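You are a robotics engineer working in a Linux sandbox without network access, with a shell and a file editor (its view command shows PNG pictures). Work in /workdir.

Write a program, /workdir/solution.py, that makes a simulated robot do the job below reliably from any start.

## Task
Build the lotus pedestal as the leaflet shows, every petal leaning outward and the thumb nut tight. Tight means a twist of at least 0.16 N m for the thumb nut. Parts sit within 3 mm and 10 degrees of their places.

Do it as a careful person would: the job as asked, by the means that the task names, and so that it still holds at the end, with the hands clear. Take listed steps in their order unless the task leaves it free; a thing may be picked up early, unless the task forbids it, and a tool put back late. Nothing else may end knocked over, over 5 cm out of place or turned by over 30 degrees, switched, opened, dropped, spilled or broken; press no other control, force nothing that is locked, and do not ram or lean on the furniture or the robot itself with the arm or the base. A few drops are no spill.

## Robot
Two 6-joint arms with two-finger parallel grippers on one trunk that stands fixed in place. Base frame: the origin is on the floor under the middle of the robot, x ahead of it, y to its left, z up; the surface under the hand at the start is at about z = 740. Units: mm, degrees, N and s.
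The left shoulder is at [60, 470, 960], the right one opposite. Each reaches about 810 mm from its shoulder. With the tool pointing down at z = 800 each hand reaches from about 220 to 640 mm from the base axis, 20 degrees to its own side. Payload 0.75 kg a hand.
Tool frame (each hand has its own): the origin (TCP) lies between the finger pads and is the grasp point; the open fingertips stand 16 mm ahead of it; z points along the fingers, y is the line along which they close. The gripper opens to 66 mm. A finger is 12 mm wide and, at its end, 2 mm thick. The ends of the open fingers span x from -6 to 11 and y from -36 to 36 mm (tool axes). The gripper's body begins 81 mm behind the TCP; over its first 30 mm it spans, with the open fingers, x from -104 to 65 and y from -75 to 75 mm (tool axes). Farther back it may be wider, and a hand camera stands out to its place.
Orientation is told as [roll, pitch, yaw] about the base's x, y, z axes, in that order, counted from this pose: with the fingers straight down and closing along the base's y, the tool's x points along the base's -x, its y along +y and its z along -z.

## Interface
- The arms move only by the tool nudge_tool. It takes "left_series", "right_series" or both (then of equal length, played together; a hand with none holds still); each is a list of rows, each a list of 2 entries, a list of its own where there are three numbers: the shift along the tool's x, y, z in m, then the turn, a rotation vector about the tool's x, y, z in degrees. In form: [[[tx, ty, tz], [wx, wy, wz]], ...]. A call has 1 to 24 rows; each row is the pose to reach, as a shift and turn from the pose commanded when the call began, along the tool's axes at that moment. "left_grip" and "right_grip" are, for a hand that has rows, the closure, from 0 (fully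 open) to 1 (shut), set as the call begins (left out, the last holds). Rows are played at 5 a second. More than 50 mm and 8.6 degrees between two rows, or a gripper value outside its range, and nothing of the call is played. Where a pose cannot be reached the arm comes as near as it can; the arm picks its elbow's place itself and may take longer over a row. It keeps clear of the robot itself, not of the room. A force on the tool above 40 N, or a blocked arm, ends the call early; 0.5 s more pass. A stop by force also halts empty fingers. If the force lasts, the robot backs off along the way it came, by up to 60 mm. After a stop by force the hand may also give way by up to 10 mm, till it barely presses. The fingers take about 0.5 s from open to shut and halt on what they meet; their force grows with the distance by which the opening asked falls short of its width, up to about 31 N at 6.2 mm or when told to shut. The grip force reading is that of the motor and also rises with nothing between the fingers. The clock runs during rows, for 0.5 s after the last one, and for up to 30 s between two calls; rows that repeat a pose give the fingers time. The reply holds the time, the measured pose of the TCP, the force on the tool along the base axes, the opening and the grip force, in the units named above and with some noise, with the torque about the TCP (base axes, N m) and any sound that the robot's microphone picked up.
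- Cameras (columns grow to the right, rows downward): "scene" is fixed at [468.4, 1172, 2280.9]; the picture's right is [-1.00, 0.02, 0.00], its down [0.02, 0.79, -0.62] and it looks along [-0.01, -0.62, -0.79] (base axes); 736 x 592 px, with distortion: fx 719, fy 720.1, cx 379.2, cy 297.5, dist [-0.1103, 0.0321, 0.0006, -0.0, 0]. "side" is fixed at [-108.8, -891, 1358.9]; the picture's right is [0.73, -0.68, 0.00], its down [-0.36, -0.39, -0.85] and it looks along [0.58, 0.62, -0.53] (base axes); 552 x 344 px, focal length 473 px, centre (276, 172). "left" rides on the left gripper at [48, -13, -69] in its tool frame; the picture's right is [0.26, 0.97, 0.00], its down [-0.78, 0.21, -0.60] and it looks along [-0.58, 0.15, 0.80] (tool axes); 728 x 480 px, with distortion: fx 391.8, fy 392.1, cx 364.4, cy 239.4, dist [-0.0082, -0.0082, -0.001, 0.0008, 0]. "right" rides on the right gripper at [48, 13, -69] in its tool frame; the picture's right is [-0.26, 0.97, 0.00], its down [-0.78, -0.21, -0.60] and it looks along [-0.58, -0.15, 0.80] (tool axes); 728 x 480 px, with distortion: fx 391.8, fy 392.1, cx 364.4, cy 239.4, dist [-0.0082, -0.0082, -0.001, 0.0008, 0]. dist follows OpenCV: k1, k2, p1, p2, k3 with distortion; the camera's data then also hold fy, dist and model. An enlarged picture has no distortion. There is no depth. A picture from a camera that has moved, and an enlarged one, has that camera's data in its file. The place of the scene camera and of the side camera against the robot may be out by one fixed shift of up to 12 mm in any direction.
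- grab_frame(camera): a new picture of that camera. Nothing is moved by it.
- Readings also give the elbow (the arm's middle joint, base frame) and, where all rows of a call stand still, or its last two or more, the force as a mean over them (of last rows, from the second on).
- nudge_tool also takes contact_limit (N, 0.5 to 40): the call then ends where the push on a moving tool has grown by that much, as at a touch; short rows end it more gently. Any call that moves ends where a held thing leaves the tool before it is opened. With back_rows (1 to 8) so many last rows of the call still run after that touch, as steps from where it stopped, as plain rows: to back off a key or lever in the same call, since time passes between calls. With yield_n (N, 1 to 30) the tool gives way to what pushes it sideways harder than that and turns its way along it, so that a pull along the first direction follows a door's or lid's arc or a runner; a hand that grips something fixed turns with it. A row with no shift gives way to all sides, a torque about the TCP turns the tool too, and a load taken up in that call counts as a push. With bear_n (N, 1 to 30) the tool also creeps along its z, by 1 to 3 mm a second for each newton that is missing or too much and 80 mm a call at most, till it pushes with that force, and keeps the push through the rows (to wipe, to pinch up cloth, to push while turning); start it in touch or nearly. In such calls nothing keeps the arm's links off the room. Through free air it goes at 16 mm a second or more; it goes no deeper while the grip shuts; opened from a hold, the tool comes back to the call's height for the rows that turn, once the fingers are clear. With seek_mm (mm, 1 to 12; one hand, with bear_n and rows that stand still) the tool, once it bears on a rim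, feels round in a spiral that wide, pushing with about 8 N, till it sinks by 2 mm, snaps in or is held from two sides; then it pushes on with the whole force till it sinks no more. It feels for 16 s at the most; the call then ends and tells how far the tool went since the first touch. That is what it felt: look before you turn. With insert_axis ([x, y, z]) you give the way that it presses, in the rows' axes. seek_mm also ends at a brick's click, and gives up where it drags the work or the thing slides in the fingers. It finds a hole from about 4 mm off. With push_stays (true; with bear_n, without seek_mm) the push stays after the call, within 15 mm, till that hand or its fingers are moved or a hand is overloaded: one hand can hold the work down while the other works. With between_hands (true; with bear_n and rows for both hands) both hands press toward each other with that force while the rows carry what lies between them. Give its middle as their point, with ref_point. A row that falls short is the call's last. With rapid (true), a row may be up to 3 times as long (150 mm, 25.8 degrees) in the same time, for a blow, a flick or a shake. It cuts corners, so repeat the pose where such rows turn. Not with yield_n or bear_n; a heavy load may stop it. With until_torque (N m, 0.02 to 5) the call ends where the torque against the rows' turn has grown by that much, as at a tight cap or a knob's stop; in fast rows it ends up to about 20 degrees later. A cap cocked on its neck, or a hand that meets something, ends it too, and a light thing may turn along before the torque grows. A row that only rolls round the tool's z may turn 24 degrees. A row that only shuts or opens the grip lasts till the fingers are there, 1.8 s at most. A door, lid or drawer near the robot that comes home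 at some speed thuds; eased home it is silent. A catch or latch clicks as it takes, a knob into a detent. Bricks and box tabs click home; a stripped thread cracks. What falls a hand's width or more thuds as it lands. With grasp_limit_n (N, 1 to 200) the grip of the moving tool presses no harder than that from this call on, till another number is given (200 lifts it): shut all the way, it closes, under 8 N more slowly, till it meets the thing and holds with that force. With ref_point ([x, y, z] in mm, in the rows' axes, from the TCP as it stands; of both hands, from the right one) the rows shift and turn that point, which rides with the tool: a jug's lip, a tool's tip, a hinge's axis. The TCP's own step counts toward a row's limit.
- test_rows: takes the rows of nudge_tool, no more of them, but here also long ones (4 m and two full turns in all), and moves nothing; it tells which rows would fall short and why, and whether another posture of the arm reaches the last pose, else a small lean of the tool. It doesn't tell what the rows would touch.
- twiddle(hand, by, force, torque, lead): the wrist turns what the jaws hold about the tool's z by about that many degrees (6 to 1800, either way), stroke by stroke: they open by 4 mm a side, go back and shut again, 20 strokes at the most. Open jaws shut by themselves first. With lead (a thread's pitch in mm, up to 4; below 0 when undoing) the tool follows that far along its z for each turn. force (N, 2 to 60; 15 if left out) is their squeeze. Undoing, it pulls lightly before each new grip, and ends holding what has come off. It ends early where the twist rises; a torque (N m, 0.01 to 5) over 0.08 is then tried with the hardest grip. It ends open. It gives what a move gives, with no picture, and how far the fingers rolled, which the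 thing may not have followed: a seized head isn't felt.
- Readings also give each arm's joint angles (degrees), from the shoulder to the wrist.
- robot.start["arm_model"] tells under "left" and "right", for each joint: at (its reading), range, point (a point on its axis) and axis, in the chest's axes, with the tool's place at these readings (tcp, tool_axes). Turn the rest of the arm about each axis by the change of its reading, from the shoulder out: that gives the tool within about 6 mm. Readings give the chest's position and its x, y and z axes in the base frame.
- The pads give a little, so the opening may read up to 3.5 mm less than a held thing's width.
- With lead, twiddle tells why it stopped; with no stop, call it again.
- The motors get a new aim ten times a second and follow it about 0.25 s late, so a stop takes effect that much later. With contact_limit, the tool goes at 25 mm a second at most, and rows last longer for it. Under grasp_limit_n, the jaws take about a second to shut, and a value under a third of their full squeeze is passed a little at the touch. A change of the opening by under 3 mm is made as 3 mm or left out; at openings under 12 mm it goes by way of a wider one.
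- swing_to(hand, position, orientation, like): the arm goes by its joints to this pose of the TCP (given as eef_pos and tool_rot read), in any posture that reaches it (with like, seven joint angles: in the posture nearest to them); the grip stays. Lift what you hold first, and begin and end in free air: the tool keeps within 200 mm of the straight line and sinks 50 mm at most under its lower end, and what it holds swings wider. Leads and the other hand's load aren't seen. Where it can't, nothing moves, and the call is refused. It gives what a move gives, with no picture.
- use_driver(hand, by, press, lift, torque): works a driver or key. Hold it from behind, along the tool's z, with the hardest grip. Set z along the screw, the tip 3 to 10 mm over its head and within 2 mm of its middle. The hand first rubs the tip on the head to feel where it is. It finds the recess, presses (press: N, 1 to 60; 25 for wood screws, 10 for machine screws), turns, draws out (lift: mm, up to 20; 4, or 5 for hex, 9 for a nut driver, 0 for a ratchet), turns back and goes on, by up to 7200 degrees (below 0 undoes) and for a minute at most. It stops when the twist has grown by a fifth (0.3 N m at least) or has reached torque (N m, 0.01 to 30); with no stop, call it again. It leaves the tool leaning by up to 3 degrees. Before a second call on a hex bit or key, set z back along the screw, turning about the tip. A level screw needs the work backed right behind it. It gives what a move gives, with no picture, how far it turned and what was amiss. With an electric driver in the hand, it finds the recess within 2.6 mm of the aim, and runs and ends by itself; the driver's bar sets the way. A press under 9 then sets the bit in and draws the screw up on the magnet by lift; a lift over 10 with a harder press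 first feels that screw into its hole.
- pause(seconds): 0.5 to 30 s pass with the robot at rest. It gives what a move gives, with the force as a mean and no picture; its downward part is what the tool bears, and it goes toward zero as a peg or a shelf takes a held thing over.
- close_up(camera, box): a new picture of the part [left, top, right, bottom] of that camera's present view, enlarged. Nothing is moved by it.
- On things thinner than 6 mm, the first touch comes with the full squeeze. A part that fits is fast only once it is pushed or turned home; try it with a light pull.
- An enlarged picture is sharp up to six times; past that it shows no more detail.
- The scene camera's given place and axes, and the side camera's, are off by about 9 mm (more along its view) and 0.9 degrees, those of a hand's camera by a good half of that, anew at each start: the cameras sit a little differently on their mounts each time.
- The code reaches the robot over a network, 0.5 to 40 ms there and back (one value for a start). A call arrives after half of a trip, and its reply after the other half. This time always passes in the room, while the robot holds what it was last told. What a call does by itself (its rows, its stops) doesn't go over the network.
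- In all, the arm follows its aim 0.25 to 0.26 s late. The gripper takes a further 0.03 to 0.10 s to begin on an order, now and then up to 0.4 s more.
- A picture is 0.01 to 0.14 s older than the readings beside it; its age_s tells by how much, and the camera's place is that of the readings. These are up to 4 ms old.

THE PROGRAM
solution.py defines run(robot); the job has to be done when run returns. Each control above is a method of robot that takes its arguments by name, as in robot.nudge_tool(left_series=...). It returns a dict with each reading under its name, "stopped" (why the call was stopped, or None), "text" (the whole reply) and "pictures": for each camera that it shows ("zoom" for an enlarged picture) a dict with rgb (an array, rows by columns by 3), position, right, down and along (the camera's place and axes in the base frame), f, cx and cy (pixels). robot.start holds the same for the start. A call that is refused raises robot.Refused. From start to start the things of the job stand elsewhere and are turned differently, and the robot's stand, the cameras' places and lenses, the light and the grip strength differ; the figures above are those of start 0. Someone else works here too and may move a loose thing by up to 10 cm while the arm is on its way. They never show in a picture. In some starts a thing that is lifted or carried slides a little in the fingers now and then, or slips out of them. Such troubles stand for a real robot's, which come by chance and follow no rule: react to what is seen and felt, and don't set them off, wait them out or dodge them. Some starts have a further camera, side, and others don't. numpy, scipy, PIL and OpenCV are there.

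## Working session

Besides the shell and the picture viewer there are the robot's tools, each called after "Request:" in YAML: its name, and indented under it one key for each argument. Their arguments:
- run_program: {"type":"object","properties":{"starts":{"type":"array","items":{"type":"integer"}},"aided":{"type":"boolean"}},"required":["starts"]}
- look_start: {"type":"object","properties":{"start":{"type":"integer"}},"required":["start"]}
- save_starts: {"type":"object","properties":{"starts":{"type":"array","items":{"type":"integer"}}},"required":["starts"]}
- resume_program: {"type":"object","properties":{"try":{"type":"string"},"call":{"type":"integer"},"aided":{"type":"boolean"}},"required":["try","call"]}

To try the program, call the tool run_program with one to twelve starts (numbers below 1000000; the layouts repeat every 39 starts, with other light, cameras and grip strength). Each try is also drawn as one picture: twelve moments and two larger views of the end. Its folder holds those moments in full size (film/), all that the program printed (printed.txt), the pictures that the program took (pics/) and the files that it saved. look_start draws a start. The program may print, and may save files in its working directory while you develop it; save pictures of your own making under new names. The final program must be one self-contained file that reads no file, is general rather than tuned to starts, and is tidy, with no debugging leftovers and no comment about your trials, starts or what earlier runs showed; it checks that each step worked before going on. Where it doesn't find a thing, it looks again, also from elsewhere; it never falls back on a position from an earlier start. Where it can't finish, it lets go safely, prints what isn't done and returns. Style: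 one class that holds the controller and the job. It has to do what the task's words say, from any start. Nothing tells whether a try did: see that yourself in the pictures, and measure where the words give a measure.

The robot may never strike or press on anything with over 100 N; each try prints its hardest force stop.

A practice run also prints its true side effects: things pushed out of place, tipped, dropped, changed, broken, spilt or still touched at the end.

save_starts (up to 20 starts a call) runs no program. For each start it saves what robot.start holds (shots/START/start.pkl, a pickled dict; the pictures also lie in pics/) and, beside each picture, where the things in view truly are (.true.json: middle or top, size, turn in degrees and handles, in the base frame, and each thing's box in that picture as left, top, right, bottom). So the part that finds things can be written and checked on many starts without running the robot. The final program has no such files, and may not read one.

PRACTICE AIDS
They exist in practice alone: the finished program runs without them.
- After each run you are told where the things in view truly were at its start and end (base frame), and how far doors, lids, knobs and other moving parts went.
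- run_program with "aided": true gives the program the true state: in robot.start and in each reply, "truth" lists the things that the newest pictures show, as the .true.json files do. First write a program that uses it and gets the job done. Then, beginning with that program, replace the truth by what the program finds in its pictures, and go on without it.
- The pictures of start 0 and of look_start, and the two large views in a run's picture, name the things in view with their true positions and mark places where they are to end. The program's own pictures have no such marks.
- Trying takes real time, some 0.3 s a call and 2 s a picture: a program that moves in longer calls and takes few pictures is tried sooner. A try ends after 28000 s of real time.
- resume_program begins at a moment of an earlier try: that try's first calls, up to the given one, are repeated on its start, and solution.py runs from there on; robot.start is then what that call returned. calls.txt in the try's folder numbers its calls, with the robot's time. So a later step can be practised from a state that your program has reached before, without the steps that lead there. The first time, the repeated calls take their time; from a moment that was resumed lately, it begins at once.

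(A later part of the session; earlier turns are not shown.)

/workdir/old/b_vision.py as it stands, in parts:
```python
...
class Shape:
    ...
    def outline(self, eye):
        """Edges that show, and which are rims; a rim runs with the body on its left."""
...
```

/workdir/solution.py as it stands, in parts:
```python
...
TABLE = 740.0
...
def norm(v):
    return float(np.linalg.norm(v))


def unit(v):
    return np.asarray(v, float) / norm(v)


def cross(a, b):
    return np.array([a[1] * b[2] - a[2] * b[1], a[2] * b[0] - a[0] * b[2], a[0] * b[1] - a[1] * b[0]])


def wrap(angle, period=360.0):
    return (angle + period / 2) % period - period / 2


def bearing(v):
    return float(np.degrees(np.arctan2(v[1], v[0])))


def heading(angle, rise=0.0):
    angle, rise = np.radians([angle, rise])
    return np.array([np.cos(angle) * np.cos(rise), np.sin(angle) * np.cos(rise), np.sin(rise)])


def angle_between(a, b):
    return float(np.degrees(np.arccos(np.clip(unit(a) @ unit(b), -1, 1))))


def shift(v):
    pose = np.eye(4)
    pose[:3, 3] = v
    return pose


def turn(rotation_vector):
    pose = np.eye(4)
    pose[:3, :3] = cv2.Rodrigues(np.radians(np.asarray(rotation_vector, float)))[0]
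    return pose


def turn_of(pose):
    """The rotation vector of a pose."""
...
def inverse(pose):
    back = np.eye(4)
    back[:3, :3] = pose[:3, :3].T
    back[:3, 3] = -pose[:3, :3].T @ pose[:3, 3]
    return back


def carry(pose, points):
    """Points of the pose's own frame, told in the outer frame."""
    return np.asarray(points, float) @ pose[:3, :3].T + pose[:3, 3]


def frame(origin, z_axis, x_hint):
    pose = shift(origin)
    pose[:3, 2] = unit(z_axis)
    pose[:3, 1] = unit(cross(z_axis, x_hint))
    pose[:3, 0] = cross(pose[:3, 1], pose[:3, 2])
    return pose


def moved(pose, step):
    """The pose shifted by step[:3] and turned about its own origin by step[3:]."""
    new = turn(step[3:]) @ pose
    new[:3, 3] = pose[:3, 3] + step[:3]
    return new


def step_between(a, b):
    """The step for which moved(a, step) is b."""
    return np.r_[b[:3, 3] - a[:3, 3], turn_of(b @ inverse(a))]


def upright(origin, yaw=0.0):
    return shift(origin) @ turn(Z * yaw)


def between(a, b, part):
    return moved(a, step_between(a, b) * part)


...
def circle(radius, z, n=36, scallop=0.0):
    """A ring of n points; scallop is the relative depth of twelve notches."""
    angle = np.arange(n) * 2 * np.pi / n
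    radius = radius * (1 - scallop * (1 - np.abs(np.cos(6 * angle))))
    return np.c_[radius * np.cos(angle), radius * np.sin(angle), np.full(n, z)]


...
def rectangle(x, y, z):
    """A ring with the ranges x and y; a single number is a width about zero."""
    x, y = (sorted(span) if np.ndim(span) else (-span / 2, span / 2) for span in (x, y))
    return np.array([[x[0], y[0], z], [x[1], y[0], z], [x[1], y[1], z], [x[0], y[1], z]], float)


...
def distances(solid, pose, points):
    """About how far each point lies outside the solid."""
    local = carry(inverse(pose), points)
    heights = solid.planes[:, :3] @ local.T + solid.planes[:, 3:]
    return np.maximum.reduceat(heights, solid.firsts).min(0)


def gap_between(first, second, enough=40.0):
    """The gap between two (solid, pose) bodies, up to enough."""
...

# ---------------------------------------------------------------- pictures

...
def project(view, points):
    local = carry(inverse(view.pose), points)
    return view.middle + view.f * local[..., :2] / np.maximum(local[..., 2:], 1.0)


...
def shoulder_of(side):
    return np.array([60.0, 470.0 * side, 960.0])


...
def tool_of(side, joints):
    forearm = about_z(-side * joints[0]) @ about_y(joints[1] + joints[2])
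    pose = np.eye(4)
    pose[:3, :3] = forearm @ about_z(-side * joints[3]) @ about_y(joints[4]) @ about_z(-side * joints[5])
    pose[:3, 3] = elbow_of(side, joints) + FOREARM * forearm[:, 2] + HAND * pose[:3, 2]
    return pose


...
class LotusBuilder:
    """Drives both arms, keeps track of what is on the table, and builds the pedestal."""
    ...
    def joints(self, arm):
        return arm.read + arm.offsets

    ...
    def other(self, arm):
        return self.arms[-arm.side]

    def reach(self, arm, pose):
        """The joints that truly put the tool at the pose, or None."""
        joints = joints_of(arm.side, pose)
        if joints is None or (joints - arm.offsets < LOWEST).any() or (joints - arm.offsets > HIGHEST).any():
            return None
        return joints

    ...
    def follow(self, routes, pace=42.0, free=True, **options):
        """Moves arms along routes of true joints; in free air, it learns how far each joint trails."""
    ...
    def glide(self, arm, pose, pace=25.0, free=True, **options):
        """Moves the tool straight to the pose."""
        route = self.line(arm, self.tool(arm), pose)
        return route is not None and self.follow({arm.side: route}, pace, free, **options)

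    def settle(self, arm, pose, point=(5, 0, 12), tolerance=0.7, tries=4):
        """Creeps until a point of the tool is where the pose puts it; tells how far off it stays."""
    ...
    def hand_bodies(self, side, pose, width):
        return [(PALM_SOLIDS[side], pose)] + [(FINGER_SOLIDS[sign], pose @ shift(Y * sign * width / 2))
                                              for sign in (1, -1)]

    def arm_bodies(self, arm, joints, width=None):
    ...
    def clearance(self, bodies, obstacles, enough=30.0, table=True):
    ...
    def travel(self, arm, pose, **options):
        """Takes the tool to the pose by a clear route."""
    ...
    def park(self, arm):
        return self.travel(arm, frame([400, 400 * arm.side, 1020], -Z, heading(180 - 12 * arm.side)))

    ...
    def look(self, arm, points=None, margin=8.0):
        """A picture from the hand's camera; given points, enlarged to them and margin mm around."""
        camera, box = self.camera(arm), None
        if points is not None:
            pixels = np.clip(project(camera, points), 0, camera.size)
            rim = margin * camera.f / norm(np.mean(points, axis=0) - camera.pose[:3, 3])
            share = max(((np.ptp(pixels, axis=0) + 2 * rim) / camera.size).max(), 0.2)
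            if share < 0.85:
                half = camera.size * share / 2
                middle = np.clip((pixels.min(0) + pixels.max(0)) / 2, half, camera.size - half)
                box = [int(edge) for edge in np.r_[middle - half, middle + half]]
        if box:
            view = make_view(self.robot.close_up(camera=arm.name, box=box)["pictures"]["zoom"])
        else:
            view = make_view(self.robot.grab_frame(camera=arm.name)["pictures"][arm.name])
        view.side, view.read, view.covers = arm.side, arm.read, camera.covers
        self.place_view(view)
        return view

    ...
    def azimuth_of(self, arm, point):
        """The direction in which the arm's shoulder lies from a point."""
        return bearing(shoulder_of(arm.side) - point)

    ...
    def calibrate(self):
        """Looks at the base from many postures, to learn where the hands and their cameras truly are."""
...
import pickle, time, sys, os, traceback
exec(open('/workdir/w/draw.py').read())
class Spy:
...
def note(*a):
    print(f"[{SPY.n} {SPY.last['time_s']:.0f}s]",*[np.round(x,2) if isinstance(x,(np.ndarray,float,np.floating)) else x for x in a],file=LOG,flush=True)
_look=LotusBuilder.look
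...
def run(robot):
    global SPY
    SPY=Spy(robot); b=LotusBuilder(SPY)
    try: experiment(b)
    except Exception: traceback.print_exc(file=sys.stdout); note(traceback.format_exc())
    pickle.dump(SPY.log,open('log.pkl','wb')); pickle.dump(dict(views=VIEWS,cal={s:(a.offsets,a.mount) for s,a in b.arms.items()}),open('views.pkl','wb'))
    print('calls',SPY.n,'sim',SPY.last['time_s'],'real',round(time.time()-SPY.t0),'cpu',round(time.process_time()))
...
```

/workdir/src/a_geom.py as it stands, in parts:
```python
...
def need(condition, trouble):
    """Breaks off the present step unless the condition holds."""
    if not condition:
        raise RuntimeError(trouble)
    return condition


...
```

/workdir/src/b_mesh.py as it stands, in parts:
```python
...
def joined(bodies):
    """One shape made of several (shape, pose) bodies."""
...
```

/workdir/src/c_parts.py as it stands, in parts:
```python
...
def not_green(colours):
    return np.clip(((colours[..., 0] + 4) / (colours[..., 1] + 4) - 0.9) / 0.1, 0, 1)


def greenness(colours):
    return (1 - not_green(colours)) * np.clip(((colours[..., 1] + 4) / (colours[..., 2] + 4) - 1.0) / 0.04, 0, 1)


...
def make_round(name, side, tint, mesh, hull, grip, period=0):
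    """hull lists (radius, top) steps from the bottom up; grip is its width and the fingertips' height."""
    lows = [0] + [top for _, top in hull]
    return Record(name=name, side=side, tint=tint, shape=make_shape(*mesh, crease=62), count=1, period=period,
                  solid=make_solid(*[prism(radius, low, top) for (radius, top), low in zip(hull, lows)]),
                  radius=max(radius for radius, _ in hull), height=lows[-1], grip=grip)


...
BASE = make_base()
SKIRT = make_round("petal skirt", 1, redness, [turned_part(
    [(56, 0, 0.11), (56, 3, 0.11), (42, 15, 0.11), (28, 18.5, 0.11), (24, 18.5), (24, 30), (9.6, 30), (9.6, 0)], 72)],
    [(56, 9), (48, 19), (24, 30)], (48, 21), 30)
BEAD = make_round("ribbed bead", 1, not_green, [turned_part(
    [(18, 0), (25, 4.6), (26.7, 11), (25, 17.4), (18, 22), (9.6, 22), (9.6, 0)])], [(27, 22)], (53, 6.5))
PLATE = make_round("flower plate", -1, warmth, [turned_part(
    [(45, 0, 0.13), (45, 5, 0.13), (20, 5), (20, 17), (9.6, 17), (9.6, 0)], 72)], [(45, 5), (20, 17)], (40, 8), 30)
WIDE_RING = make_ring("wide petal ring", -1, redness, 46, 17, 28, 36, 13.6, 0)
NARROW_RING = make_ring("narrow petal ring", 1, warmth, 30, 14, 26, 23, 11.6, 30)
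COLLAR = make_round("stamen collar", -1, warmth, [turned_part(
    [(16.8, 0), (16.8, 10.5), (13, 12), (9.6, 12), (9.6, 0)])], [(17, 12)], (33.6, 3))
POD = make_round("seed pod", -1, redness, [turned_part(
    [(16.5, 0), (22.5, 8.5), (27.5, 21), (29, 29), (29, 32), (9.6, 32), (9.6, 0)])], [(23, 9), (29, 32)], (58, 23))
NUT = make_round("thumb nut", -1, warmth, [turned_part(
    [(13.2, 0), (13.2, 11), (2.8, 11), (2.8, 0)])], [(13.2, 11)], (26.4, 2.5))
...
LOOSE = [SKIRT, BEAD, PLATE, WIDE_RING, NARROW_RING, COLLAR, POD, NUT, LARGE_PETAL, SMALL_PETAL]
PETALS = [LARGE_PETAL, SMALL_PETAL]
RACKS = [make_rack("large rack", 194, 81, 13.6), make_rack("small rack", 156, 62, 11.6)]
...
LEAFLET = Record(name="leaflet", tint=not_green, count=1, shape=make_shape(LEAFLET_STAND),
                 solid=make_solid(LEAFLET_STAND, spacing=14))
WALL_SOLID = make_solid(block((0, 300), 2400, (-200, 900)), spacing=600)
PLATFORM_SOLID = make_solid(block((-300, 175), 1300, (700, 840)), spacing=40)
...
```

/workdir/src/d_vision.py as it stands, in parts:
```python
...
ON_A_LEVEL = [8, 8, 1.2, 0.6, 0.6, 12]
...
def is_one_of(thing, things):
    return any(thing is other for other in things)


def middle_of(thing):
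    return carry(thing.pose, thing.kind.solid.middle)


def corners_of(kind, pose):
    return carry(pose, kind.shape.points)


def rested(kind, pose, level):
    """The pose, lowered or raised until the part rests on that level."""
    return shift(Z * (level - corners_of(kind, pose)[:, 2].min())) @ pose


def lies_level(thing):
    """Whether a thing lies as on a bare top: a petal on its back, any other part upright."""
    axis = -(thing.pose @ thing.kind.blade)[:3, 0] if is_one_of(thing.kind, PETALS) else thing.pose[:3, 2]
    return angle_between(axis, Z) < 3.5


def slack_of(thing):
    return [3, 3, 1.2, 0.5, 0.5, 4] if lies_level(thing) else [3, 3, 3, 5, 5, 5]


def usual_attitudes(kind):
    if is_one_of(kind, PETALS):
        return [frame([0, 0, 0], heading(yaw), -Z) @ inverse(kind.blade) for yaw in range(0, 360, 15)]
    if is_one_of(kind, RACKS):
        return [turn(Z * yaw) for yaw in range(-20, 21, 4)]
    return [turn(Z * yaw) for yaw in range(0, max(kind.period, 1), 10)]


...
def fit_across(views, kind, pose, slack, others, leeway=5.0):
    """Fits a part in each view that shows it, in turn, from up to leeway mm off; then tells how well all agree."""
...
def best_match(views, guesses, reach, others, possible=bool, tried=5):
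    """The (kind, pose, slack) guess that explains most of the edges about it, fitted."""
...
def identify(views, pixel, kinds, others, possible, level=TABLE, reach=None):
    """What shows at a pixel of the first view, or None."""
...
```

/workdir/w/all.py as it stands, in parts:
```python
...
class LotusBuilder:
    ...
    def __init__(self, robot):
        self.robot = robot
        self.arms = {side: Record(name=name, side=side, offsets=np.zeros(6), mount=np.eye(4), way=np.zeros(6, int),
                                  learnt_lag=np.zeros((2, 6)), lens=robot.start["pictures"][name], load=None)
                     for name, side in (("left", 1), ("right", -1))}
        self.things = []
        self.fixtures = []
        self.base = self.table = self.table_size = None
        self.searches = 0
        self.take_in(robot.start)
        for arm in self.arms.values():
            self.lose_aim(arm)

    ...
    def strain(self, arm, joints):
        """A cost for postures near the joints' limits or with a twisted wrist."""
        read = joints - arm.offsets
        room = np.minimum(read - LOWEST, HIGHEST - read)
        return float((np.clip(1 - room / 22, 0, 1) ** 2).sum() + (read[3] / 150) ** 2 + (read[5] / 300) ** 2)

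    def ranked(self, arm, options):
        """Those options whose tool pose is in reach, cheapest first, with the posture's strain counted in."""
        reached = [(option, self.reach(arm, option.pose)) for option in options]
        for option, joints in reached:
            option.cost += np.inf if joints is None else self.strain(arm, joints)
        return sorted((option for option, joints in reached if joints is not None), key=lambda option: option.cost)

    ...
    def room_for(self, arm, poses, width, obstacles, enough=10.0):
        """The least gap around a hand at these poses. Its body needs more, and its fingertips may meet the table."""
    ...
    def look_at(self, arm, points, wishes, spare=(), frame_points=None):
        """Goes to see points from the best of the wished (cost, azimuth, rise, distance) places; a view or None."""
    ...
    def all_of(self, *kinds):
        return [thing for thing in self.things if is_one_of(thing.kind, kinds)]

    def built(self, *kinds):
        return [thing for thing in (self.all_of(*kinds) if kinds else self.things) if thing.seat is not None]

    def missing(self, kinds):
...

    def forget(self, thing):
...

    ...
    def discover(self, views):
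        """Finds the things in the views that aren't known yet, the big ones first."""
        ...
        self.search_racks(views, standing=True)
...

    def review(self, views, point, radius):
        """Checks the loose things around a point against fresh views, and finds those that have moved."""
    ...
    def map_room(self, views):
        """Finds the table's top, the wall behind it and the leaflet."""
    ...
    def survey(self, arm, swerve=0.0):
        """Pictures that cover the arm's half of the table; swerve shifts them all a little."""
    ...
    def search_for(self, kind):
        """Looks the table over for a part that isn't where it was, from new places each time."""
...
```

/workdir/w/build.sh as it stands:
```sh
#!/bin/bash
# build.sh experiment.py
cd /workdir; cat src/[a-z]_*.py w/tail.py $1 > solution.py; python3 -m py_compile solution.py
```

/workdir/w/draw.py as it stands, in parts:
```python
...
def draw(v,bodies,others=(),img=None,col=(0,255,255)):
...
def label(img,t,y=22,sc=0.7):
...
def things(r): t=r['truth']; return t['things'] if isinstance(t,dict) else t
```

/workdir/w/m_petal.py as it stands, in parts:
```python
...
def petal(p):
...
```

```bash
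cd /workdir; python3 - <<'E'
s=open('src/c_parts.py').read()
s=s.replace('''def greenness''','''def drabness(colours):
    return not_green(colours) * np.clip((1.75 - (colours[..., 0] + 4) / (colours[..., 2] + 4)) / 0.25, 0, 1)


def greenness''').replace('BEAD = make_round("ribbed bead", 1, not_green','BEAD = make_round("ribbed bead", 1, drabness')
s=s.replace('''PETALS = [LARGE''','''STACK = [SKIRT, BEAD, PLATE, WIDE_RING, NARROW_RING, COLLAR, POD, NUT]
LEVELS = dict(zip([kind.name for kind in STACK], np.cumsum([26] + [kind.height for kind in STACK])))
POST_TOP, TENON = 209.0, 10.5
PETALS = [LARGE''')
s+='''
# ---------------------------------------------------------------- grasps
# A grasp's hold is the part's pose in the tool's frame.

TIP = np.array([3.9, 0.0, 16.0])


def hub_hold(width_and_height, azimuth, tilt, flip=0):
    """An upright round part held from that azimuth, the tool leaning toward it by tilt."""
    tool = frame([0, 0, 0], -heading(azimuth, 90 - tilt), heading(azimuth, -tilt)) @ turn(Z * flip)
    sine = np.sin(np.radians(tilt))
    tip = Z * (width_and_height[1] + 5.4 * sine) - heading(azimuth) * 4.5 * sine
    return inverse(shift(tip - tool[:3, :3] @ TIP) @ tool)


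def rim_width(kind, skew):
    """How wide a petal is for fingertips that close across it at that skew."""
    along = np.linspace(kind.outline[0][0], kind.outline[0][-1], 60)
    rim = np.c_[along - 1, np.interp(along, *kind.outline)]
    across, aside = rim @ heading(90 - skew)[:2], rim @ heading(-skew)[:2]
    across_too, aside_too = rim * [1, -1] @ heading(90 - skew)[:2], rim * [1, -1] @ heading(-skew)[:2]
    return across[np.abs(aside) < 7].max() - across_too[np.abs(aside_too) < 7].min()


def rim_hold(kind, skew, tilt, flip, depth):
    """A petal held by its two rims from its inner side, the fingertips that deep beyond them."""
    tool = turn(X * skew) @ frame([0, 0, 0], X, -Z) @ turn(Y * tilt) @ turn(Z * flip)
    corner = TIP + X * 5.4 * np.clip(tool[0, 0] / 0.35, -1, 1)
    lowest = tool[0, :3] @ (TIP - corner) + 5.4 * abs(tool[0, 0])
    return inverse(kind.blade @ shift(np.array([depth - lowest, 0, 1]) - tool[:3, :3] @ corner) @ tool)


def face_hold(kind, swing, flip):
    """A petal held by its two faces from its tip's side, the tool swung aside in the blade's plane."""
    tool = turn(X * swing) @ frame([0, 0, 0], -Z, Y) @ turn(Z * flip)
    pinch = np.array([kind.keel - kind.thickness / 2, 0, -3])
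    return inverse(kind.blade @ shift(pinch - tool[:3, :3] @ TIP) @ tool)


def hub_grasps(kind, tilts=(0, 15, 25, 35, 45, 52)):
    return [Record(hold=hub_hold(kind.grip, azimuth, tilt, flip), width=kind.grip[0], spare=7, style=(tilt, flip),
                   cost=0.0, by_faces=False)
            for tilt in tilts for flip in (0, 180) for azimuth in range(0, 360, 10)]


def rim_grasps(kind):
    widths = {skew: rim_width(kind, skew) for skew in (0, 15, -15, 30, -30, 45, -45, 57, -57)}
    slimness = kind.outline[0][-1] / widths[0]
    return [Record(hold=rim_hold(kind, skew, tilt, flip, depth), width=width, spare=spare, style=(skew, tilt, flip),
                   cost=2.2 * (slimness * skew / 40) ** 2 + (tilt / 50) ** 2 + 0.4 * extra + 0.5 * (spare < 5),
                   by_faces=False)
            for skew, width in widths.items() for tilt in (0, 15, -15, 28, -28, 40, -40, 50, -50) for flip in (0, 180)
            for extra, depth in enumerate((kind.keel - 0.8, 3.8)) for spare in (6, 3.5)]


def face_grasps(kind):
    return [Record(hold=face_hold(kind, swing, flip), width=kind.thickness, spare=9, style=(swing, flip),
                   cost=(swing / 30) ** 2, by_faces=True)
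            for swing in (0, 12, -12, 24, -24) for flip in (0, 180)]

'''
open('src/c_parts.py','w').write(s)
E
cat > src/i_handle.py <<'E'
    # ------------------------------------------------------------ picking up and laying down

    def inspect(self, arm, thing):
        """Looks at a loose thing and its neighbours from near by; the thing as it is now."""
        middle, views = middle_of(thing), []
        toward = self.azimuth_of(arm, middle)
        wishes = [((75 - rise) / 30 + abs(aside) / 100 + distance / 150, toward + aside, rise, distance)
                  for rise in (75, 62, 50, 40) for aside in (0, 40, -40) for distance in (190, 240, 300)]
        points = carry(thing.pose, thing.kind.solid.dots[::6])
        views.append(need(self.look_at(arm, points, wishes, [thing]), f"can't get a look at the {thing.kind.name}"))
        self.review(views, middle, 70)
        if thing.failures or not (is_one_of(thing, self.things) and lies_level(thing)):
            first = unit(views[0].pose[:3, 3] - middle)
            wishes = [(abs(angle_between(first, heading(toward + aside, rise)) - 40) / 10 + distance / 150,
                       toward + aside, rise, distance) for rise in (85, 70, 55, 40) for aside in range(-90, 91, 30)
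                      for distance in (190, 250)]
            views += filter(None, [self.look_at(arm, points, wishes, [thing])])
            thing = self.identify_afresh(thing, views)
        near = [other for other in self.all_of(thing.kind) if other.seat is None and norm(middle_of(other) - middle) < 40]
        return min(need(near, f"the {thing.kind.name} isn't where it was"), key=lambda t: norm(middle_of(t) - middle))

    def identify_afresh(self, thing, views):
        """Weighs what is known of a thing against a new search for it in the views."""
        near = [other for other in self.all_of(thing.kind)
                if other.seat is None and norm(middle_of(other) - middle_of(thing)) < 30]
        if near:
            thing = min(near, key=lambda other: norm(middle_of(other) - middle_of(thing)))
            self.forget(thing)
        found = [identify(order, project(order[0], middle_of(thing)), [thing.kind], self.shapes(), self.possible)
                 for order in (views, views[::-1])[:len(views)]]
        kept = fit_across(views, thing.kind, thing.pose, [4, 4, 4, 7, 7, 7], self.shapes())
        best = max(filter(None, [kept, *found]), key=lambda match: match.support + 0.02 * lies_level(match))
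        if best.support > 0.55 and self.missing([thing.kind]):
            thing.pose = best.pose
            self.things.append(thing)
        self.discover(views)
        return thing

    def clear_grasps(self, arm, thing, grasps, most=400):
        """Those grasps of a thing for which there is reach and room, about the cheapest first."""
        others, body = self.obstacles(arm, [thing]), [(thing.kind.solid, thing.pose)]
        others = [other for other in others if gap_between(other, body[0], 420) < 420 or other[0] is WALL_SOLID]
        for grasp in grasps:
            grasp.pose, grasp.opening = thing.pose @ inverse(grasp.hold), min(grasp.width + 2 * grasp.spare, 66)
        for grasp in self.ranked(arm, grasps)[:most]:
            poses = [grasp.pose @ shift(-Z * back) for back in (0, 12, 26)]
            grasp.room = self.room_for(arm, poses, grasp.opening, others)
            if grasp.room > 0.5 and self.room_for(arm, [grasp.pose @ shift(-Z * STAND_OFF)], 66, others + body) > 3:
                grasp.cost += (1 - grasp.room / 10) ** 2 * 1.5
                yield grasp

    def take(self, arm, thing, grasp):
        """Looks once more from close by, grips the thing and lifts it clear."""
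        kind, name = thing.kind, thing.kind.name
        need(self.travel(arm, grasp.pose @ shift(-Z * STAND_OFF), width=66), f"no way to the {name}")
        view = self.look(arm, corners_of(kind, thing.pose), 12)
        found = fit_across([view], kind, thing.pose, slack_of(thing), self.shapes([thing]))
        if found.share > 0.25:
            need(found.support > 0.5, f"the {name} isn't where it was")
            thing.pose = found.pose
        pose = thing.pose @ inverse(grasp.hold)
        need(self.glide(arm, pose @ shift(-Z * 13), width=grasp.opening), f"can't reach the {name}")
        self.settle(arm, pose @ shift(-Z * 13), tolerance=1.3, tries=2)
        self.glide(arm, pose, 9, free=False)
        self.settle(arm, pose, tolerance=1.2, tries=1)
        if not -5.5 < self.grip(arm, 0) - grasp.width < 3 or arm.width < 0.4 * grasp.width:
            self.let_go(arm, grasp.opening)
            need(False, f"the grip on the {name} failed")
        self.forget(thing)
        arm.load = Record(kind=kind, hold=grasp.hold, width=arm.width, by_faces=grasp.by_faces)
        self.draw_back(arm, [Z * 16, Z * 50], [Z * 16, Z * 25 - pose[:3, 2] * 40], [-pose[:3, 2] * 50])
        need(arm.load, f"the {name} slipped")
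        if not grasp.by_faces:
            self.measure_load(arm, [self.look(arm, corners_of(kind, self.tool(arm) @ arm.load.hold))], [3, 3, 3, 6, 6, 6])

    def draw_back(self, arm, *ways, width=None):
        """Moves the tool away by the first of the ways, each a list of shifts, that is in reach."""
        here = self.tool(arm)
        for way in ways:
            poses = [here] + [shift(step) @ here for step in way]
            lines = [self.line(arm, a, b) for a, b in zip(poses, poses[1:])]
            if all(lines):
                return self.follow({arm.side: sum(lines, [])}, 18, False, width=width)
        return False

    def let_go(self, arm, opening, way=None):
        """Opens the jaws and draws the hand back, along the fingers unless told otherwise."""
        arm.load = None
        self.grip(arm, opening)
        way = -self.tool(arm)[:3, 2] if way is None else way
        self.draw_back(arm, [way * 55], [way * 25, way * 35 + 30 * Z], [way * 25])

    def measure_load(self, arm, views, slack):
        """Learns from the views how the part sits in the jaws; tells how well they bear it out."""
        load = need(arm.load, "a part slipped from the jaws")
        expected, shapes = self.tool(arm) @ load.hold, self.shapes()
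        found = fit_across(views, load.kind, expected, slack, shapes)
        if found.support < 0.7:
            pivot = self.tool(arm) @ shift(TIP)
            steps = [turn(axis * angle) for axis in (X, Y) for angle in (-28, -13, 13, 28)] + [shift(Z * 7), shift(Z * 14)]
            guesses = [(load.kind, pivot @ step @ inverse(pivot) @ expected, [5, 5, 5, 9, 9, 9]) for step in steps]
            found = max(found, best_match(views, guesses, 8, shapes, tried=10) or found, key=lambda match: match.support - 0.06 * (match is not found))
        if found.support > 0.5:
            load.hold = inverse(self.tool(arm)) @ found.pose
        return found.support

    def free_places(self, arm, radius):
        """Places on the table that are easy to reach, as (cost, point); open ones cost less."""
        places = np.array([[x, y * arm.side, TABLE + 6] for x in range(300, 660, 20) for y in range(150, 640, 20)])
        room = np.min([distances(*body, places) for body in self.obstacles()], axis=0) - radius
        edge = carry(inverse(self.table), places)[:, 0] + self.table_size[0] - radius
        span = np.linalg.norm((places - shoulder_of(arm.side))[:, :2], axis=1)
        costs = np.clip(1 - room / 50, 0, 9) ** 2 * 3 + np.clip(1 - edge / 70, 0, 9) ** 2 * 3 + ((span - 440) / 130) ** 2
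        return [(costs[k], places[k]) for k in np.argsort(costs) if room[k] > 4 and edge[k] > 0]

    def lay_down(self, arm):
        """Puts what the hand holds on a free place, as near to its usual attitude as the hold allows."""
        load = arm.load
        kind, obstacles = load.kind, self.obstacles(arm)
        usual = usual_attitudes(kind)[0]
        tool = usual @ inverse(load.hold)
        steepness = angle_between(tool[:3, 2], -Z)
        axis = unit(cross(tool[:3, 2], -Z) + 1e-6 * X)
        for extra, lean in enumerate([0] + [steepness - most for most in (50, 35, 15) if most < steepness]):
            attitude = rested(kind, turn(axis * lean) @ usual, TABLE + 1)
            attitude = shift(-carry(attitude, kind.solid.middle) * [1, 1, 0]) @ attitude
            options = [Record(cost=cost, part=upright(place * [1, 1, 0], yaw) @ attitude)
                       for cost, place in self.free_places(arm, kind.solid.radius)[:60:3] for yaw in range(0, 360, 20)]
            for option in options:
                option.pose = option.part @ inverse(load.hold)
            for option in self.ranked(arm, options)[:60]:
                for height in (0, 2, 5):
                    pose = shift(Z * height) @ option.pose
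                    if (self.room_for(arm, [pose], min(load.width + 16, 66), obstacles) > 3
                            and self.travel(arm, shift(Z * 35) @ pose)):
                        need(arm.load, f"the {kind.name} slipped")
                        self.glide(arm, pose, 12, free=False)
                        self.let_go(arm, load.width + 16)
                        return self.add(Record(kind=kind, pose=option.part))
        need(False, f"there is no place to lay the {kind.name} down")

    def drag(self, arm, thing):
        """Draws a thing that can't be gripped along the wall and out from it, under the fingertips."""
        kind, obstacles = thing.kind, self.obstacles(arm, [thing])
        spot = carry(thing.pose @ kind.blade, [1, 0, -2]) if is_one_of(kind, PETALS) else middle_of(thing)
        if not is_one_of(kind, PETALS):
            spot[2] = corners_of(kind, thing.pose)[:, 2].max()
        outward, along = -self.table[:3, 0], self.table[:3, 1] * arm.side

        def gap_at(way):
            return self.clearance([(kind.solid, shift(way) @ thing.pose)], obstacles, 25, table=False)

        def awkwardness(first, second):
            end = spot + first + second
            depth = -carry(inverse(self.table), end)[0]
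            span = norm((end - shoulder_of(arm.side))[:2])
            return (max(span - 560, 0) / 25 + max(105 - depth, 0) / 18 + max(depth + 70 - self.table_size[0], 0) / 10
                    + (25 - gap_at(first + second)) / 10 + norm(first) / 150 + norm(second) / 150)

        ways = [(along * a + outward * drift, outward * b) for a in range(-100, 301, 20) for b in range(0, 161, 20)
                for drift in (0, 10, -10, 22, -22)[:5 if a else 1] if abs(a) + b > 30]
        least = min(gap_at(np.zeros(3)), 0) - 4
        toward = self.azimuth_of(arm, spot)
        for first, second in sorted(ways, key=lambda way: awkwardness(*way))[:250]:
            path = [*np.linspace(0 * first, first, 2 + int(norm(first) / 15)),
                    *np.linspace(first, first + second, 2 + int(norm(second) / 15))]
            if any(gap_at(way) < least for way in path):
                continue
            options = [Record(cost=(tilt / 40) ** 2 + abs(aside) / 60,
                              pose=shift(spot) @ inverse(hub_hold((0, 0), toward + aside, tilt, flip))
                              @ shift(Z * 0.0))
                       for tilt in (0, 15, 25, 35, 45, 55) for aside in (0, 20, -20, 40, -40) for flip in (0, 180)]
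            for option in self.ranked(arm, options):
                poses = [shift(way) @ option.pose for way in path]
                if (self.room_for(arm, poses + [option.pose @ shift(-Z * 40)], 0, obstacles) > 1
                        and self.reach(arm, shift(-Z * 8) @ option.pose) is not None):
                    need(self.travel(arm, shift(Z * 12) @ option.pose @ shift(-Z * 25), width=0), f"no way to the {kind.name}")
                    self.glide(arm, shift(Z * 8) @ option.pose)
                    self.settle(arm, shift(Z * 8) @ option.pose, tolerance=1.5, tries=2)
                    pressed = [self.reach(arm, shift(-Z * 7) @ pose) for pose in poses]
                    self.follow({arm.side: pressed[:1]}, 8, False)
                    self.follow({arm.side: [joints for joints in pressed if joints is not None]}, 10, False)
                    self.draw_back(arm, [Z * 20, Z * 55], [Z * 20 - option.pose[:3, 2] * 30])
                    thing.pose = shift(first + second) @ thing.pose
                    return
        need(False, f"the {kind.name} can be neither gripped nor drawn out")

E
cat > src/j_stack.py <<'E'
    # ------------------------------------------------------------ the base and its post

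    def put_base(self, pose):
        for thing in self.built():
            thing.pose = pose @ thing.seat

    def assembly(self):
        """The base with all that is built onto it, as one kind of thing."""
        return Record(shape=joined([(thing.kind.shape, thing.seat) for thing in self.built()]), tint=None)

    def watch(self, arm):
        """Takes a free hand to where it has the whole base in view, out of the other's way."""
        toward = self.azimuth_of(arm, self.base.pose[:3, 3])
        wishes = [(abs(aside) / 30 + abs(rise - 38) / 20, toward + aside * arm.side, rise, 370)
                  for aside in (10, -10, 30) for rise in (38, 50)]
        points = carry(self.base.pose, [[0, 0, 60], [0, 0, POST_TOP]])
        return need(self.look_at(arm, points, wishes, self.built(), self.base_frame()), "can't get a look at the base")

    def base_frame(self):
        return carry(self.base.pose, np.vstack([circle(95, 0, 8), circle(60, POST_TOP + 30, 8)]))

    def locate_base(self, arm, view=None):
        """Brings the base's pose up to date from where the arm watches it, and seeks it if it was moved."""
        whole, others = self.assembly(), self.shapes(self.built())
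        holder = self.other(arm)
        others += [(holder.load.kind.shape, self.tool(holder) @ holder.load.hold)] if holder.load else []
        view = view or self.look(arm, self.base_frame())
        found = fit_across([view], whole, self.base.pose, [5, 5, 1.5, 0.4, 0.4, 4], others)
        if found.support < 0.62:
            guesses = [(whole, self.base.pose @ turn(Z * yaw), ON_A_LEVEL) for yaw in range(-180, 180, 6)]
            wide = self.look(arm)
            sought = best_match([wide], guesses if self.built(*PETALS) else guesses[25:35], 130, [], tried=8)
            found = sought if sought and sought.support > found.support + 0.05 else found
            need(found.support > 0.5, "the base isn't to be seen")
            self.put_base(upright([*found.pose[:2, 3], TABLE], bearing(found.pose[:2, 0])))
            self.review([wide], self.base.pose[:3, 3], 60)
        self.put_base(upright([*found.pose[:2, 3], TABLE], bearing(found.pose[:2, 0])))
        return view

    def true_view(self, view, things, others=()):
        """Corrects a view's camera so that it sees built things where they are known to be."""
        whole = Record(shape=joined([(thing.kind.shape, thing.seat) for thing in things]), tint=None)
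        middle = shift(carry(self.base.pose, whole.shape.points).mean(0) * [0, 0, 1] - Z * TABLE)
        whole.shape = joined([(whole.shape, inverse(middle))])
        pose = self.base.pose @ middle
        found = fit_across([view], whole, pose, [3, 3, 2.5, 0.5, 0.5, 1.5], [*self.shapes(things), *others])
        if found.support > 0.5:
            view.pose = pose @ inverse(found.pose) @ view.pose
        return found.support

    def threading(self, arm, kind, hold, width):
        """The best way to lower a part so held over the post, or None."""
        level, obstacles = LEVELS[kind.name], self.obstacles(arm)
        seats = [upright(Z * level, yaw) for yaw in range(0, 360, 60 if kind.period == 60 else 12)]
        options = [Record(cost=0.0, seat=seat, pose=self.base.pose @ shift(Z * (POST_TOP + 14 - level)) @ seat @ inverse(hold))
                   for seat in seats]
        best = None
        for option in self.ranked(arm, options)[:7]:
            seated = self.base.pose @ option.seat @ inverse(hold)
            for option.drop in (0, 6, 12, 20):
                poses = [shift(Z * (option.drop + rise)) @ seated for rise in (0, 15, 35)]
                room = self.room_for(arm, poses, min(width + 10, 66), obstacles)
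                if room > 1.5:
                    option.cost += option.drop / 5 + (1 - room / 10) ** 2 + self.strain(arm, self.reach(arm, poses[0]))
                    best = option if best is None or option.cost < best.cost else best
                    break
        return best

    def plan_hub_grasp(self, arm, thing):
        """The grasp with which a round part is best put on the post; else any, to lay it down better."""
        by_style = {}
        for tilt in (0, 15, 25, 35, 45, 52):
            for flip in (0, 180):
                grasps = [grasp for grasp in hub_grasps(thing.kind, [tilt]) if grasp.style[1] == flip]
                clear = [grasp for _, grasp in zip(range(4), self.clear_grasps(arm, thing, grasps))]
                if clear:
                    by_style[tilt, flip] = min(clear, key=lambda grasp: grasp.cost)
        for (tilt, _), grasp in by_style.items():
            if thing.kind is NUT:
                grasp.cost += tilt
            else:
                way = self.threading(arm, thing.kind, grasp.hold, grasp.width)
                grasp.cost += way.cost + (tilt / 60) ** 2 if way else 20 + tilt / 20
        return min(by_style.values(), key=lambda grasp: grasp.cost, default=None)

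    def aim_over_post(self, arm, way, height):
        """Holds the part that high over its seat, where both cameras say that the post is."""
        load, watcher = arm.load, self.other(arm)
        self.locate_base(watcher)
        way = need(self.threading(arm, load.kind, load.hold, load.width) if way is None else way, "the post is out of reach")
        hover = shift(Z * height) @ self.base.pose @ way.seat
        need(self.travel(arm, hover @ inverse(load.hold)), "no way to the post")
        need(arm.load, f"the {load.kind.name} slipped")
        part = self.tool(arm) @ load.hold
        top = np.vstack([corners_of(load.kind, part), carry(self.base.pose, circle(20, POST_TOP - 60, 6))])
        views = [self.look(watcher, top, 14), self.look(arm, top)]
        seen = [self.true_view(view, self.built(), [(load.kind.shape, part)]) for view in views]
        need(max(seen) > 0.5, "the post isn't where it was")
        need(self.measure_load(arm, views, [3, 3, 3, 4, 4, 4]) > 0.5, f"the {load.kind.name} isn't seen in the jaws")
        return way

    def lower(self, arm, pose, pace, sway):
        """Lowers the tool to the pose, swaying where it is held up; tells how far above it stays."""
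        self.glide(arm, shift(-Z * 1.5) @ pose, pace, free=False)
        for radius in sway:
            short = self.tool(arm)[2, 3] - pose[2, 3]
            if short < 2.0 or not arm.load:
                break
            press = shift(Z * max(short - 7, -3)) @ pose
            around = [moved(press, np.r_[heading(angle) * radius, 0, 0, 1.2 * radius * np.sin(np.radians(2 * angle + 40))])
                      for angle in range(0, 361, 45)] + [press]
            route = [joints for joints in (self.reach(arm, place) for place in around) if joints is not None]
            self.follow({arm.side: route or [self.joints(arm)]}, 2 * radius, False)
            if self.tool(arm)[2, 3] - pose[2, 3] < short - 2:
                self.glide(arm, shift(-Z * 2.5) @ pose, pace, free=False)
        return self.tool(arm)[2, 3] - pose[2, 3]

    def put_on_post(self, arm):
        """Lowers the held round part over the post, down to its seat."""
        load, watcher = arm.load, self.other(arm)
        kind, level = load.kind, LEVELS[load.kind.name]
        self.locate_base(watcher, self.watch(watcher))
        if not self.threading(arm, kind, load.hold, load.width):
            return self.lay_down(arm)
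        way = self.aim_over_post(arm, None, POST_TOP + 14 - level)
        seated = self.base.pose @ way.seat @ inverse(load.hold)
        over = shift(Z * (POST_TOP - 8 - level)) @ seated
        self.glide(arm, shift(Z * 12) @ over)
        self.settle(arm, shift(Z * 12) @ over, inverse(inverse(load.hold))[:3, 3])
        short = self.lower(arm, shift(Z * max(168 - level, 0)) @ seated, 9, (1.5, 3))
        if short < 4 and level + way.drop < 168:
            short = self.lower(arm, shift(Z * way.drop) @ seated, 14, (1.5, 1.5, 2.5))
        if short > 5 and arm.load and self.tool(arm)[2, 3] - seated[2, 3] > 165 - level:
            self.glide(arm, shift(Z * 25) @ over, 14, free=False)
            need(False, f"the {kind.name} doesn't go over the post")
        self.let_go(arm, load.width + 12)
        self.confirm_seated(watcher, kind, way.seat)

    def confirm_seated(self, watcher, kind, seat):
        """Takes a part for built in, if the watching hand sees it on its seat."""
        pose = self.base.pose @ seat
        view = self.look(watcher, self.base_frame())
        thing = self.add(Record(kind=kind, pose=pose), seat)
        self.locate_base(watcher, view)
        self.true_view(view, self.built())
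        found = fit_across([view], kind, thing.pose, [1, 1, 5, 1, 1, 3], self.shapes([thing]))
        if found.support < 0.55 or found.pose[2, 3] - pose[2, 3] > 2.5:
            self.forget(thing)
            need(False, f"the {kind.name} isn't on its seat")

    def shift_base(self, arm, target):
        """Lifts the base a little by its post and sets it down at the target; False if the arm can't."""
        obstacles = self.obstacles(arm, self.built())
        lift = 8 if self.base_can_slide(target, obstacles) else 42
        change = step_between(self.base.pose, target)
        options = [Record(cost=(tilt / 25) ** 2, hold=hub_hold((16, 171), azimuth, tilt, flip))
                   for azimuth in range(30, 390, 60) for tilt in (0, 12, 25, 40) for flip in (0, 180)[:2 if tilt else 1]]
        for option in options:
            option.pose = self.base.pose @ inverse(option.hold)
            end = self.reach(arm, target @ inverse(option.hold))
            option.cost += np.inf if end is None else self.strain(arm, end)
        stack = [(thing.kind.solid, thing.pose) for thing in self.built()]
        for option in self.ranked(arm, options):
            poses = [shift(Z * lift) @ moved(self.base.pose, change * part) @ inverse(option.hold)
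                     for part in np.linspace(0, 1, 3 + int(max(norm(change[:3]) / 15, abs(change[5]) / 8)))]
            route = [self.reach(arm, pose) for pose in poses]
            away = unit(Z * 0.3 - option.pose[:3, 2])
            if (option.cost == np.inf or self.room_for(arm, poses, 30, obstacles) < 4
                    or np.abs(np.diff(route, axis=0)).max() > 35
                    or self.room_for(arm, [shift(away * back) @ option.pose for back in (0, 20, 44)], 34, stack) < 1
                    or not self.travel(arm, shift(away * 44) @ option.pose, width=40)):
                continue
            self.carry_base(arm, option.hold, target, route, away)
            return True
        return False

    def base_can_slide(self, target, obstacles):
        return all(self.clearance([(BASE.solid, shift(Z * 4) @ between(self.base.pose, target, part))], obstacles,
                                  5, table=False) >= 4 for part in np.linspace(0, 1, 9))

    def carry_base(self, arm, hold, target, route, away):
        view = self.look(arm, carry(self.base.pose, np.vstack([circle(45, 110, 6), circle(5, POST_TOP, 6)])))
        camera = view.pose
        need(self.true_view(view, self.built()) > 0.5, "the base isn't where it was")
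        error = shift(carry(camera @ inverse(view.pose), carry(self.base.pose, Z * 175)) - carry(self.base.pose, Z * 175))
        grip = error @ self.base.pose @ inverse(hold)
        self.glide(arm, grip, 16, width=34)
        self.settle(arm, grip, tolerance=1.3, tries=2)
        if not 11 < self.grip(arm, 0) < 19.5:
            self.let_go(arm, 40, away)
            need(False, "the grip on the post failed")
        sag = np.array([0, -1.0, -0.55, 0, 0, 0])
        self.follow({arm.side: [joints + sag for joints in route]}, 12, False)
        self.follow({arm.side: self.line(arm, self.tool(arm), target @ inverse(hold)) or route[-1:]}, 5, False)
        self.put_base(target)
        self.let_go(arm, 36, away)

    def base_place(self):
        """The nearest free place for the base at which the right hand can stand upright over its post."""
        here = self.base.pose[:3, 3]
        places = np.array([here + [x, y, 8] for x in range(-160, 161, 8) for y in range(-240, 241, 8)])
        room = np.min([distances(*body, places) for body in self.obstacles(spare=self.built())], axis=0) - 87
        edge = carry(inverse(self.table), places)[:, 0] + self.table_size[0]
        right, left = (np.linalg.norm((places - shoulder_of(side))[:, :2], axis=1) for side in (-1, 1))
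        way = np.linalg.norm((places - here)[:, :2], axis=1)
        costs = ((np.maximum(right - 530, 0) / 14) ** 2 + (np.maximum(left - 630, 0) / 45) ** 2 + (np.maximum(88 - edge, 0) / 12) ** 2
                 + (np.maximum(28 - room, 0) / 14) ** 2 + 99 * (room < 5) * (way > 0) + way / 200 + 0.8 * (way > 0))
        return places[costs.argmin()] - 8 * Z

    def arrange_base(self, yaw=0.0):
        """Brings the base to a handy place and turns it by yaw, with the right hand if that is free."""
        arm = self.arms[1 if self.arms[-1].load else -1]
        watcher = self.other(arm)
        self.locate_base(*([arm, self.watch(arm)] if watcher.load else [watcher, self.watch(watcher)]))
        place = self.base_place()
        for part in (1, 0.5):
            target = between(self.base.pose, upright(place, bearing(self.base.pose[:2, 0]) + yaw), part)
            if norm(step_between(self.base.pose, target)) < 1 or self.shift_base(arm, target):
                return self.locate_base(*([arm, self.watch(arm)] if watcher.load else [watcher]))
        need(False, "the base can't be moved")

E
cat > src/k_petal.py <<'E'
    # ------------------------------------------------------------ petals

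    def petal_seats(self, kind):
        """The seats on the base of the slots that are still free."""
        seats = [self.built(kind.ring)[0].seat @ slot for slot in kind.ring.slots]
        return [seat for seat in seats if all(norm((seat - petal.seat)[:3, 3]) > 12 for petal in self.built(kind))]

    def slotting(self, arm, kind, hold):
        """The best free slot for a petal so held, or None."""
        options = []
        for seat in self.petal_seats(kind):
            aside = wrap(bearing((self.base.pose @ seat)[:2, 0]) - self.azimuth_of(arm, self.base.pose[:3, 3]))
            options.append(Record(cost=(aside / 45) ** 2 + aside * arm.side / -60, seat=seat,
                                  pose=shift(Z * 34) @ self.base.pose @ seat @ inverse(hold)))
        obstacles = self.obstacles()
        return next((option for option in self.ranked(arm, options) if option.cost < 3
                     and self.room_for(arm, [shift(-Z * 34) @ option.pose], 20, obstacles) > 0), None)

    def face_slot_to(self, arm, kind):
        """Turns the base, if need be, until a free slot faces the arm."""
        for _ in range(3):
            if self.slotting(arm, kind, face_hold(kind, 0, 0)) and self.slotting(arm, kind, face_hold(kind, 0, 180)):
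                return
            toward = self.azimuth_of(arm, self.base_place())
            asides = np.array([wrap(bearing((self.base.pose @ seat)[:2, 0]) - toward) for seat in self.petal_seats(kind)])
            yaws = np.arange(-150, 151, 5)
            worth = [np.clip(1.6 - (wrap(asides + yaw) / 40) ** 2, 0, 1.2).sum() - abs(yaw) / 400 for yaw in yaws]
            self.arrange_base(yaws[np.argmax(worth)])
        need(False, "no slot can be brought within reach")

    def receiving(self, arm, kind, hold, width):
        """The face grasps by which the other hand can take a petal that the arm holds so."""
        giver = self.hand_bodies(arm.side, inverse(hold), width) + self.hand_bodies(arm.side, inverse(hold), width + 10)[1:]
        clear = []
        for grasp in face_grasps(kind):
            taker = [body for back in (0, 30) for body in
                     self.hand_bodies(-arm.side, inverse(grasp.hold) @ shift(-Z * back), grasp.width + 2 * grasp.spare)]
            gap = self.clearance(taker, giver, 12, table=False)
            if gap > 3.5:
                grasp.cost += (1 - gap / 12) ** 2
                clear.append(grasp)
        return clear

    def plan_petal_grasp(self, arm, thing):
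        """By its faces if the petal stands free; else by its rims, best so that it can be handed over."""
        kind = thing.kind
        grasps = [grasp for _, grasp in zip(range(4), self.clear_grasps(arm, thing, face_grasps(kind))) if grasp.room > 1.5]
        if not grasps:
            seen = set()
            for grasp in self.clear_grasps(arm, thing, rim_grasps(kind), 600):
                if grasp.style not in seen and len(seen) < 12:
                    seen.add(grasp.style)
                    grasp.cost += min([taking.cost for taking in self.receiving(arm, kind, grasp.hold, grasp.width)], default=2.5)
                    grasps.append(grasp)
                elif len(seen) == 12:
                    break
        return min(grasps, key=lambda grasp: grasp.cost, default=None)

    def meeting(self, arm):
        """Where the arm holds its petal out, and the grasp with which the other hand takes it; or None."""
        load, taker, obstacles = arm.load, self.other(arm), self.obstacles()
        grasps = self.receiving(arm, load.kind, load.hold, load.width)
        front = carry(self.table, [-self.table_size[0], 0, 0])[0]
        options = []
        for place in ([front + x, self.base.pose[1, 3] + y * arm.side, z] for x in (80, 140) for y, z in ((130, 990), (40, 1040), (170, 930))):
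            for grasp in grasps:
                for aside, rise, roll in np.ndindex(5, 4, 8):
                    pointing = heading(self.azimuth_of(taker, place) + 130 + 25 * aside, -5 - 20 * rise)
                    pose = frame(place, pointing, Z) @ turn(Z * 45 * roll)
                    giving = self.reach(arm, pose @ grasp.hold @ inverse(load.hold))
                    if giving is not None:
                        cost = grasp.cost + self.strain(arm, giving) + (place[2] - 930) / 400
                        options.append(Record(cost=cost + np.abs(giving - self.joints(arm)).max() / 400, pose=pose, grasp=grasp, giving=giving))
        for option in self.ranked(taker, options)[:150]:
            poses = [option.pose @ shift(-Z * back) for back in (0, 30, 62)]
            offer = tool_of(arm.side, option.giving)
            forearm = self.arm_bodies(arm, option.giving)[3:4]
            if (self.room_for(arm, [offer, offer @ shift(-Z * 55)], 66, obstacles, 20) >= 20
                    and self.room_for(taker, poses, 30, obstacles + forearm, 20) >= 20
                    and self.slotting(taker, load.kind, option.grasp.hold)):
                return offer, option.grasp
        return None

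    def hand_over(self, arm):
        """Passes a petal, held by its rims, to the other hand, which takes it by its faces."""
        load, taker, kind = arm.load, self.other(arm), arm.load.kind
        meeting = self.meeting(arm)
        if meeting is None:
            return self.lay_down(arm)
        offer, grasp = meeting
        if not self.travel(arm, offer):
            need(self.park(taker) and self.travel(arm, offer), "no way to the other hand")
        need(arm.load, f"the {kind.name} slipped")
        opening = grasp.width + 2 * grasp.spare
        need(self.travel(taker, self.tool(arm) @ load.hold @ inverse(grasp.hold) @ shift(-Z * 62), width=opening),
             "no way to the other hand")
        view = self.look(arm, corners_of(kind, self.tool(arm) @ load.hold))
        need(self.measure_load(arm, [view], [2, 2, 2, 4, 4, 4]) > 0.5, f"the {kind.name} isn't seen in the jaws")
        pose = self.tool(arm) @ load.hold @ inverse(grasp.hold)
        need(self.glide(taker, pose @ shift(-Z * 45)) and self.glide(taker, pose, 14), "the hands don't meet")
        self.settle(taker, pose, tolerance=1.0, tries=2)
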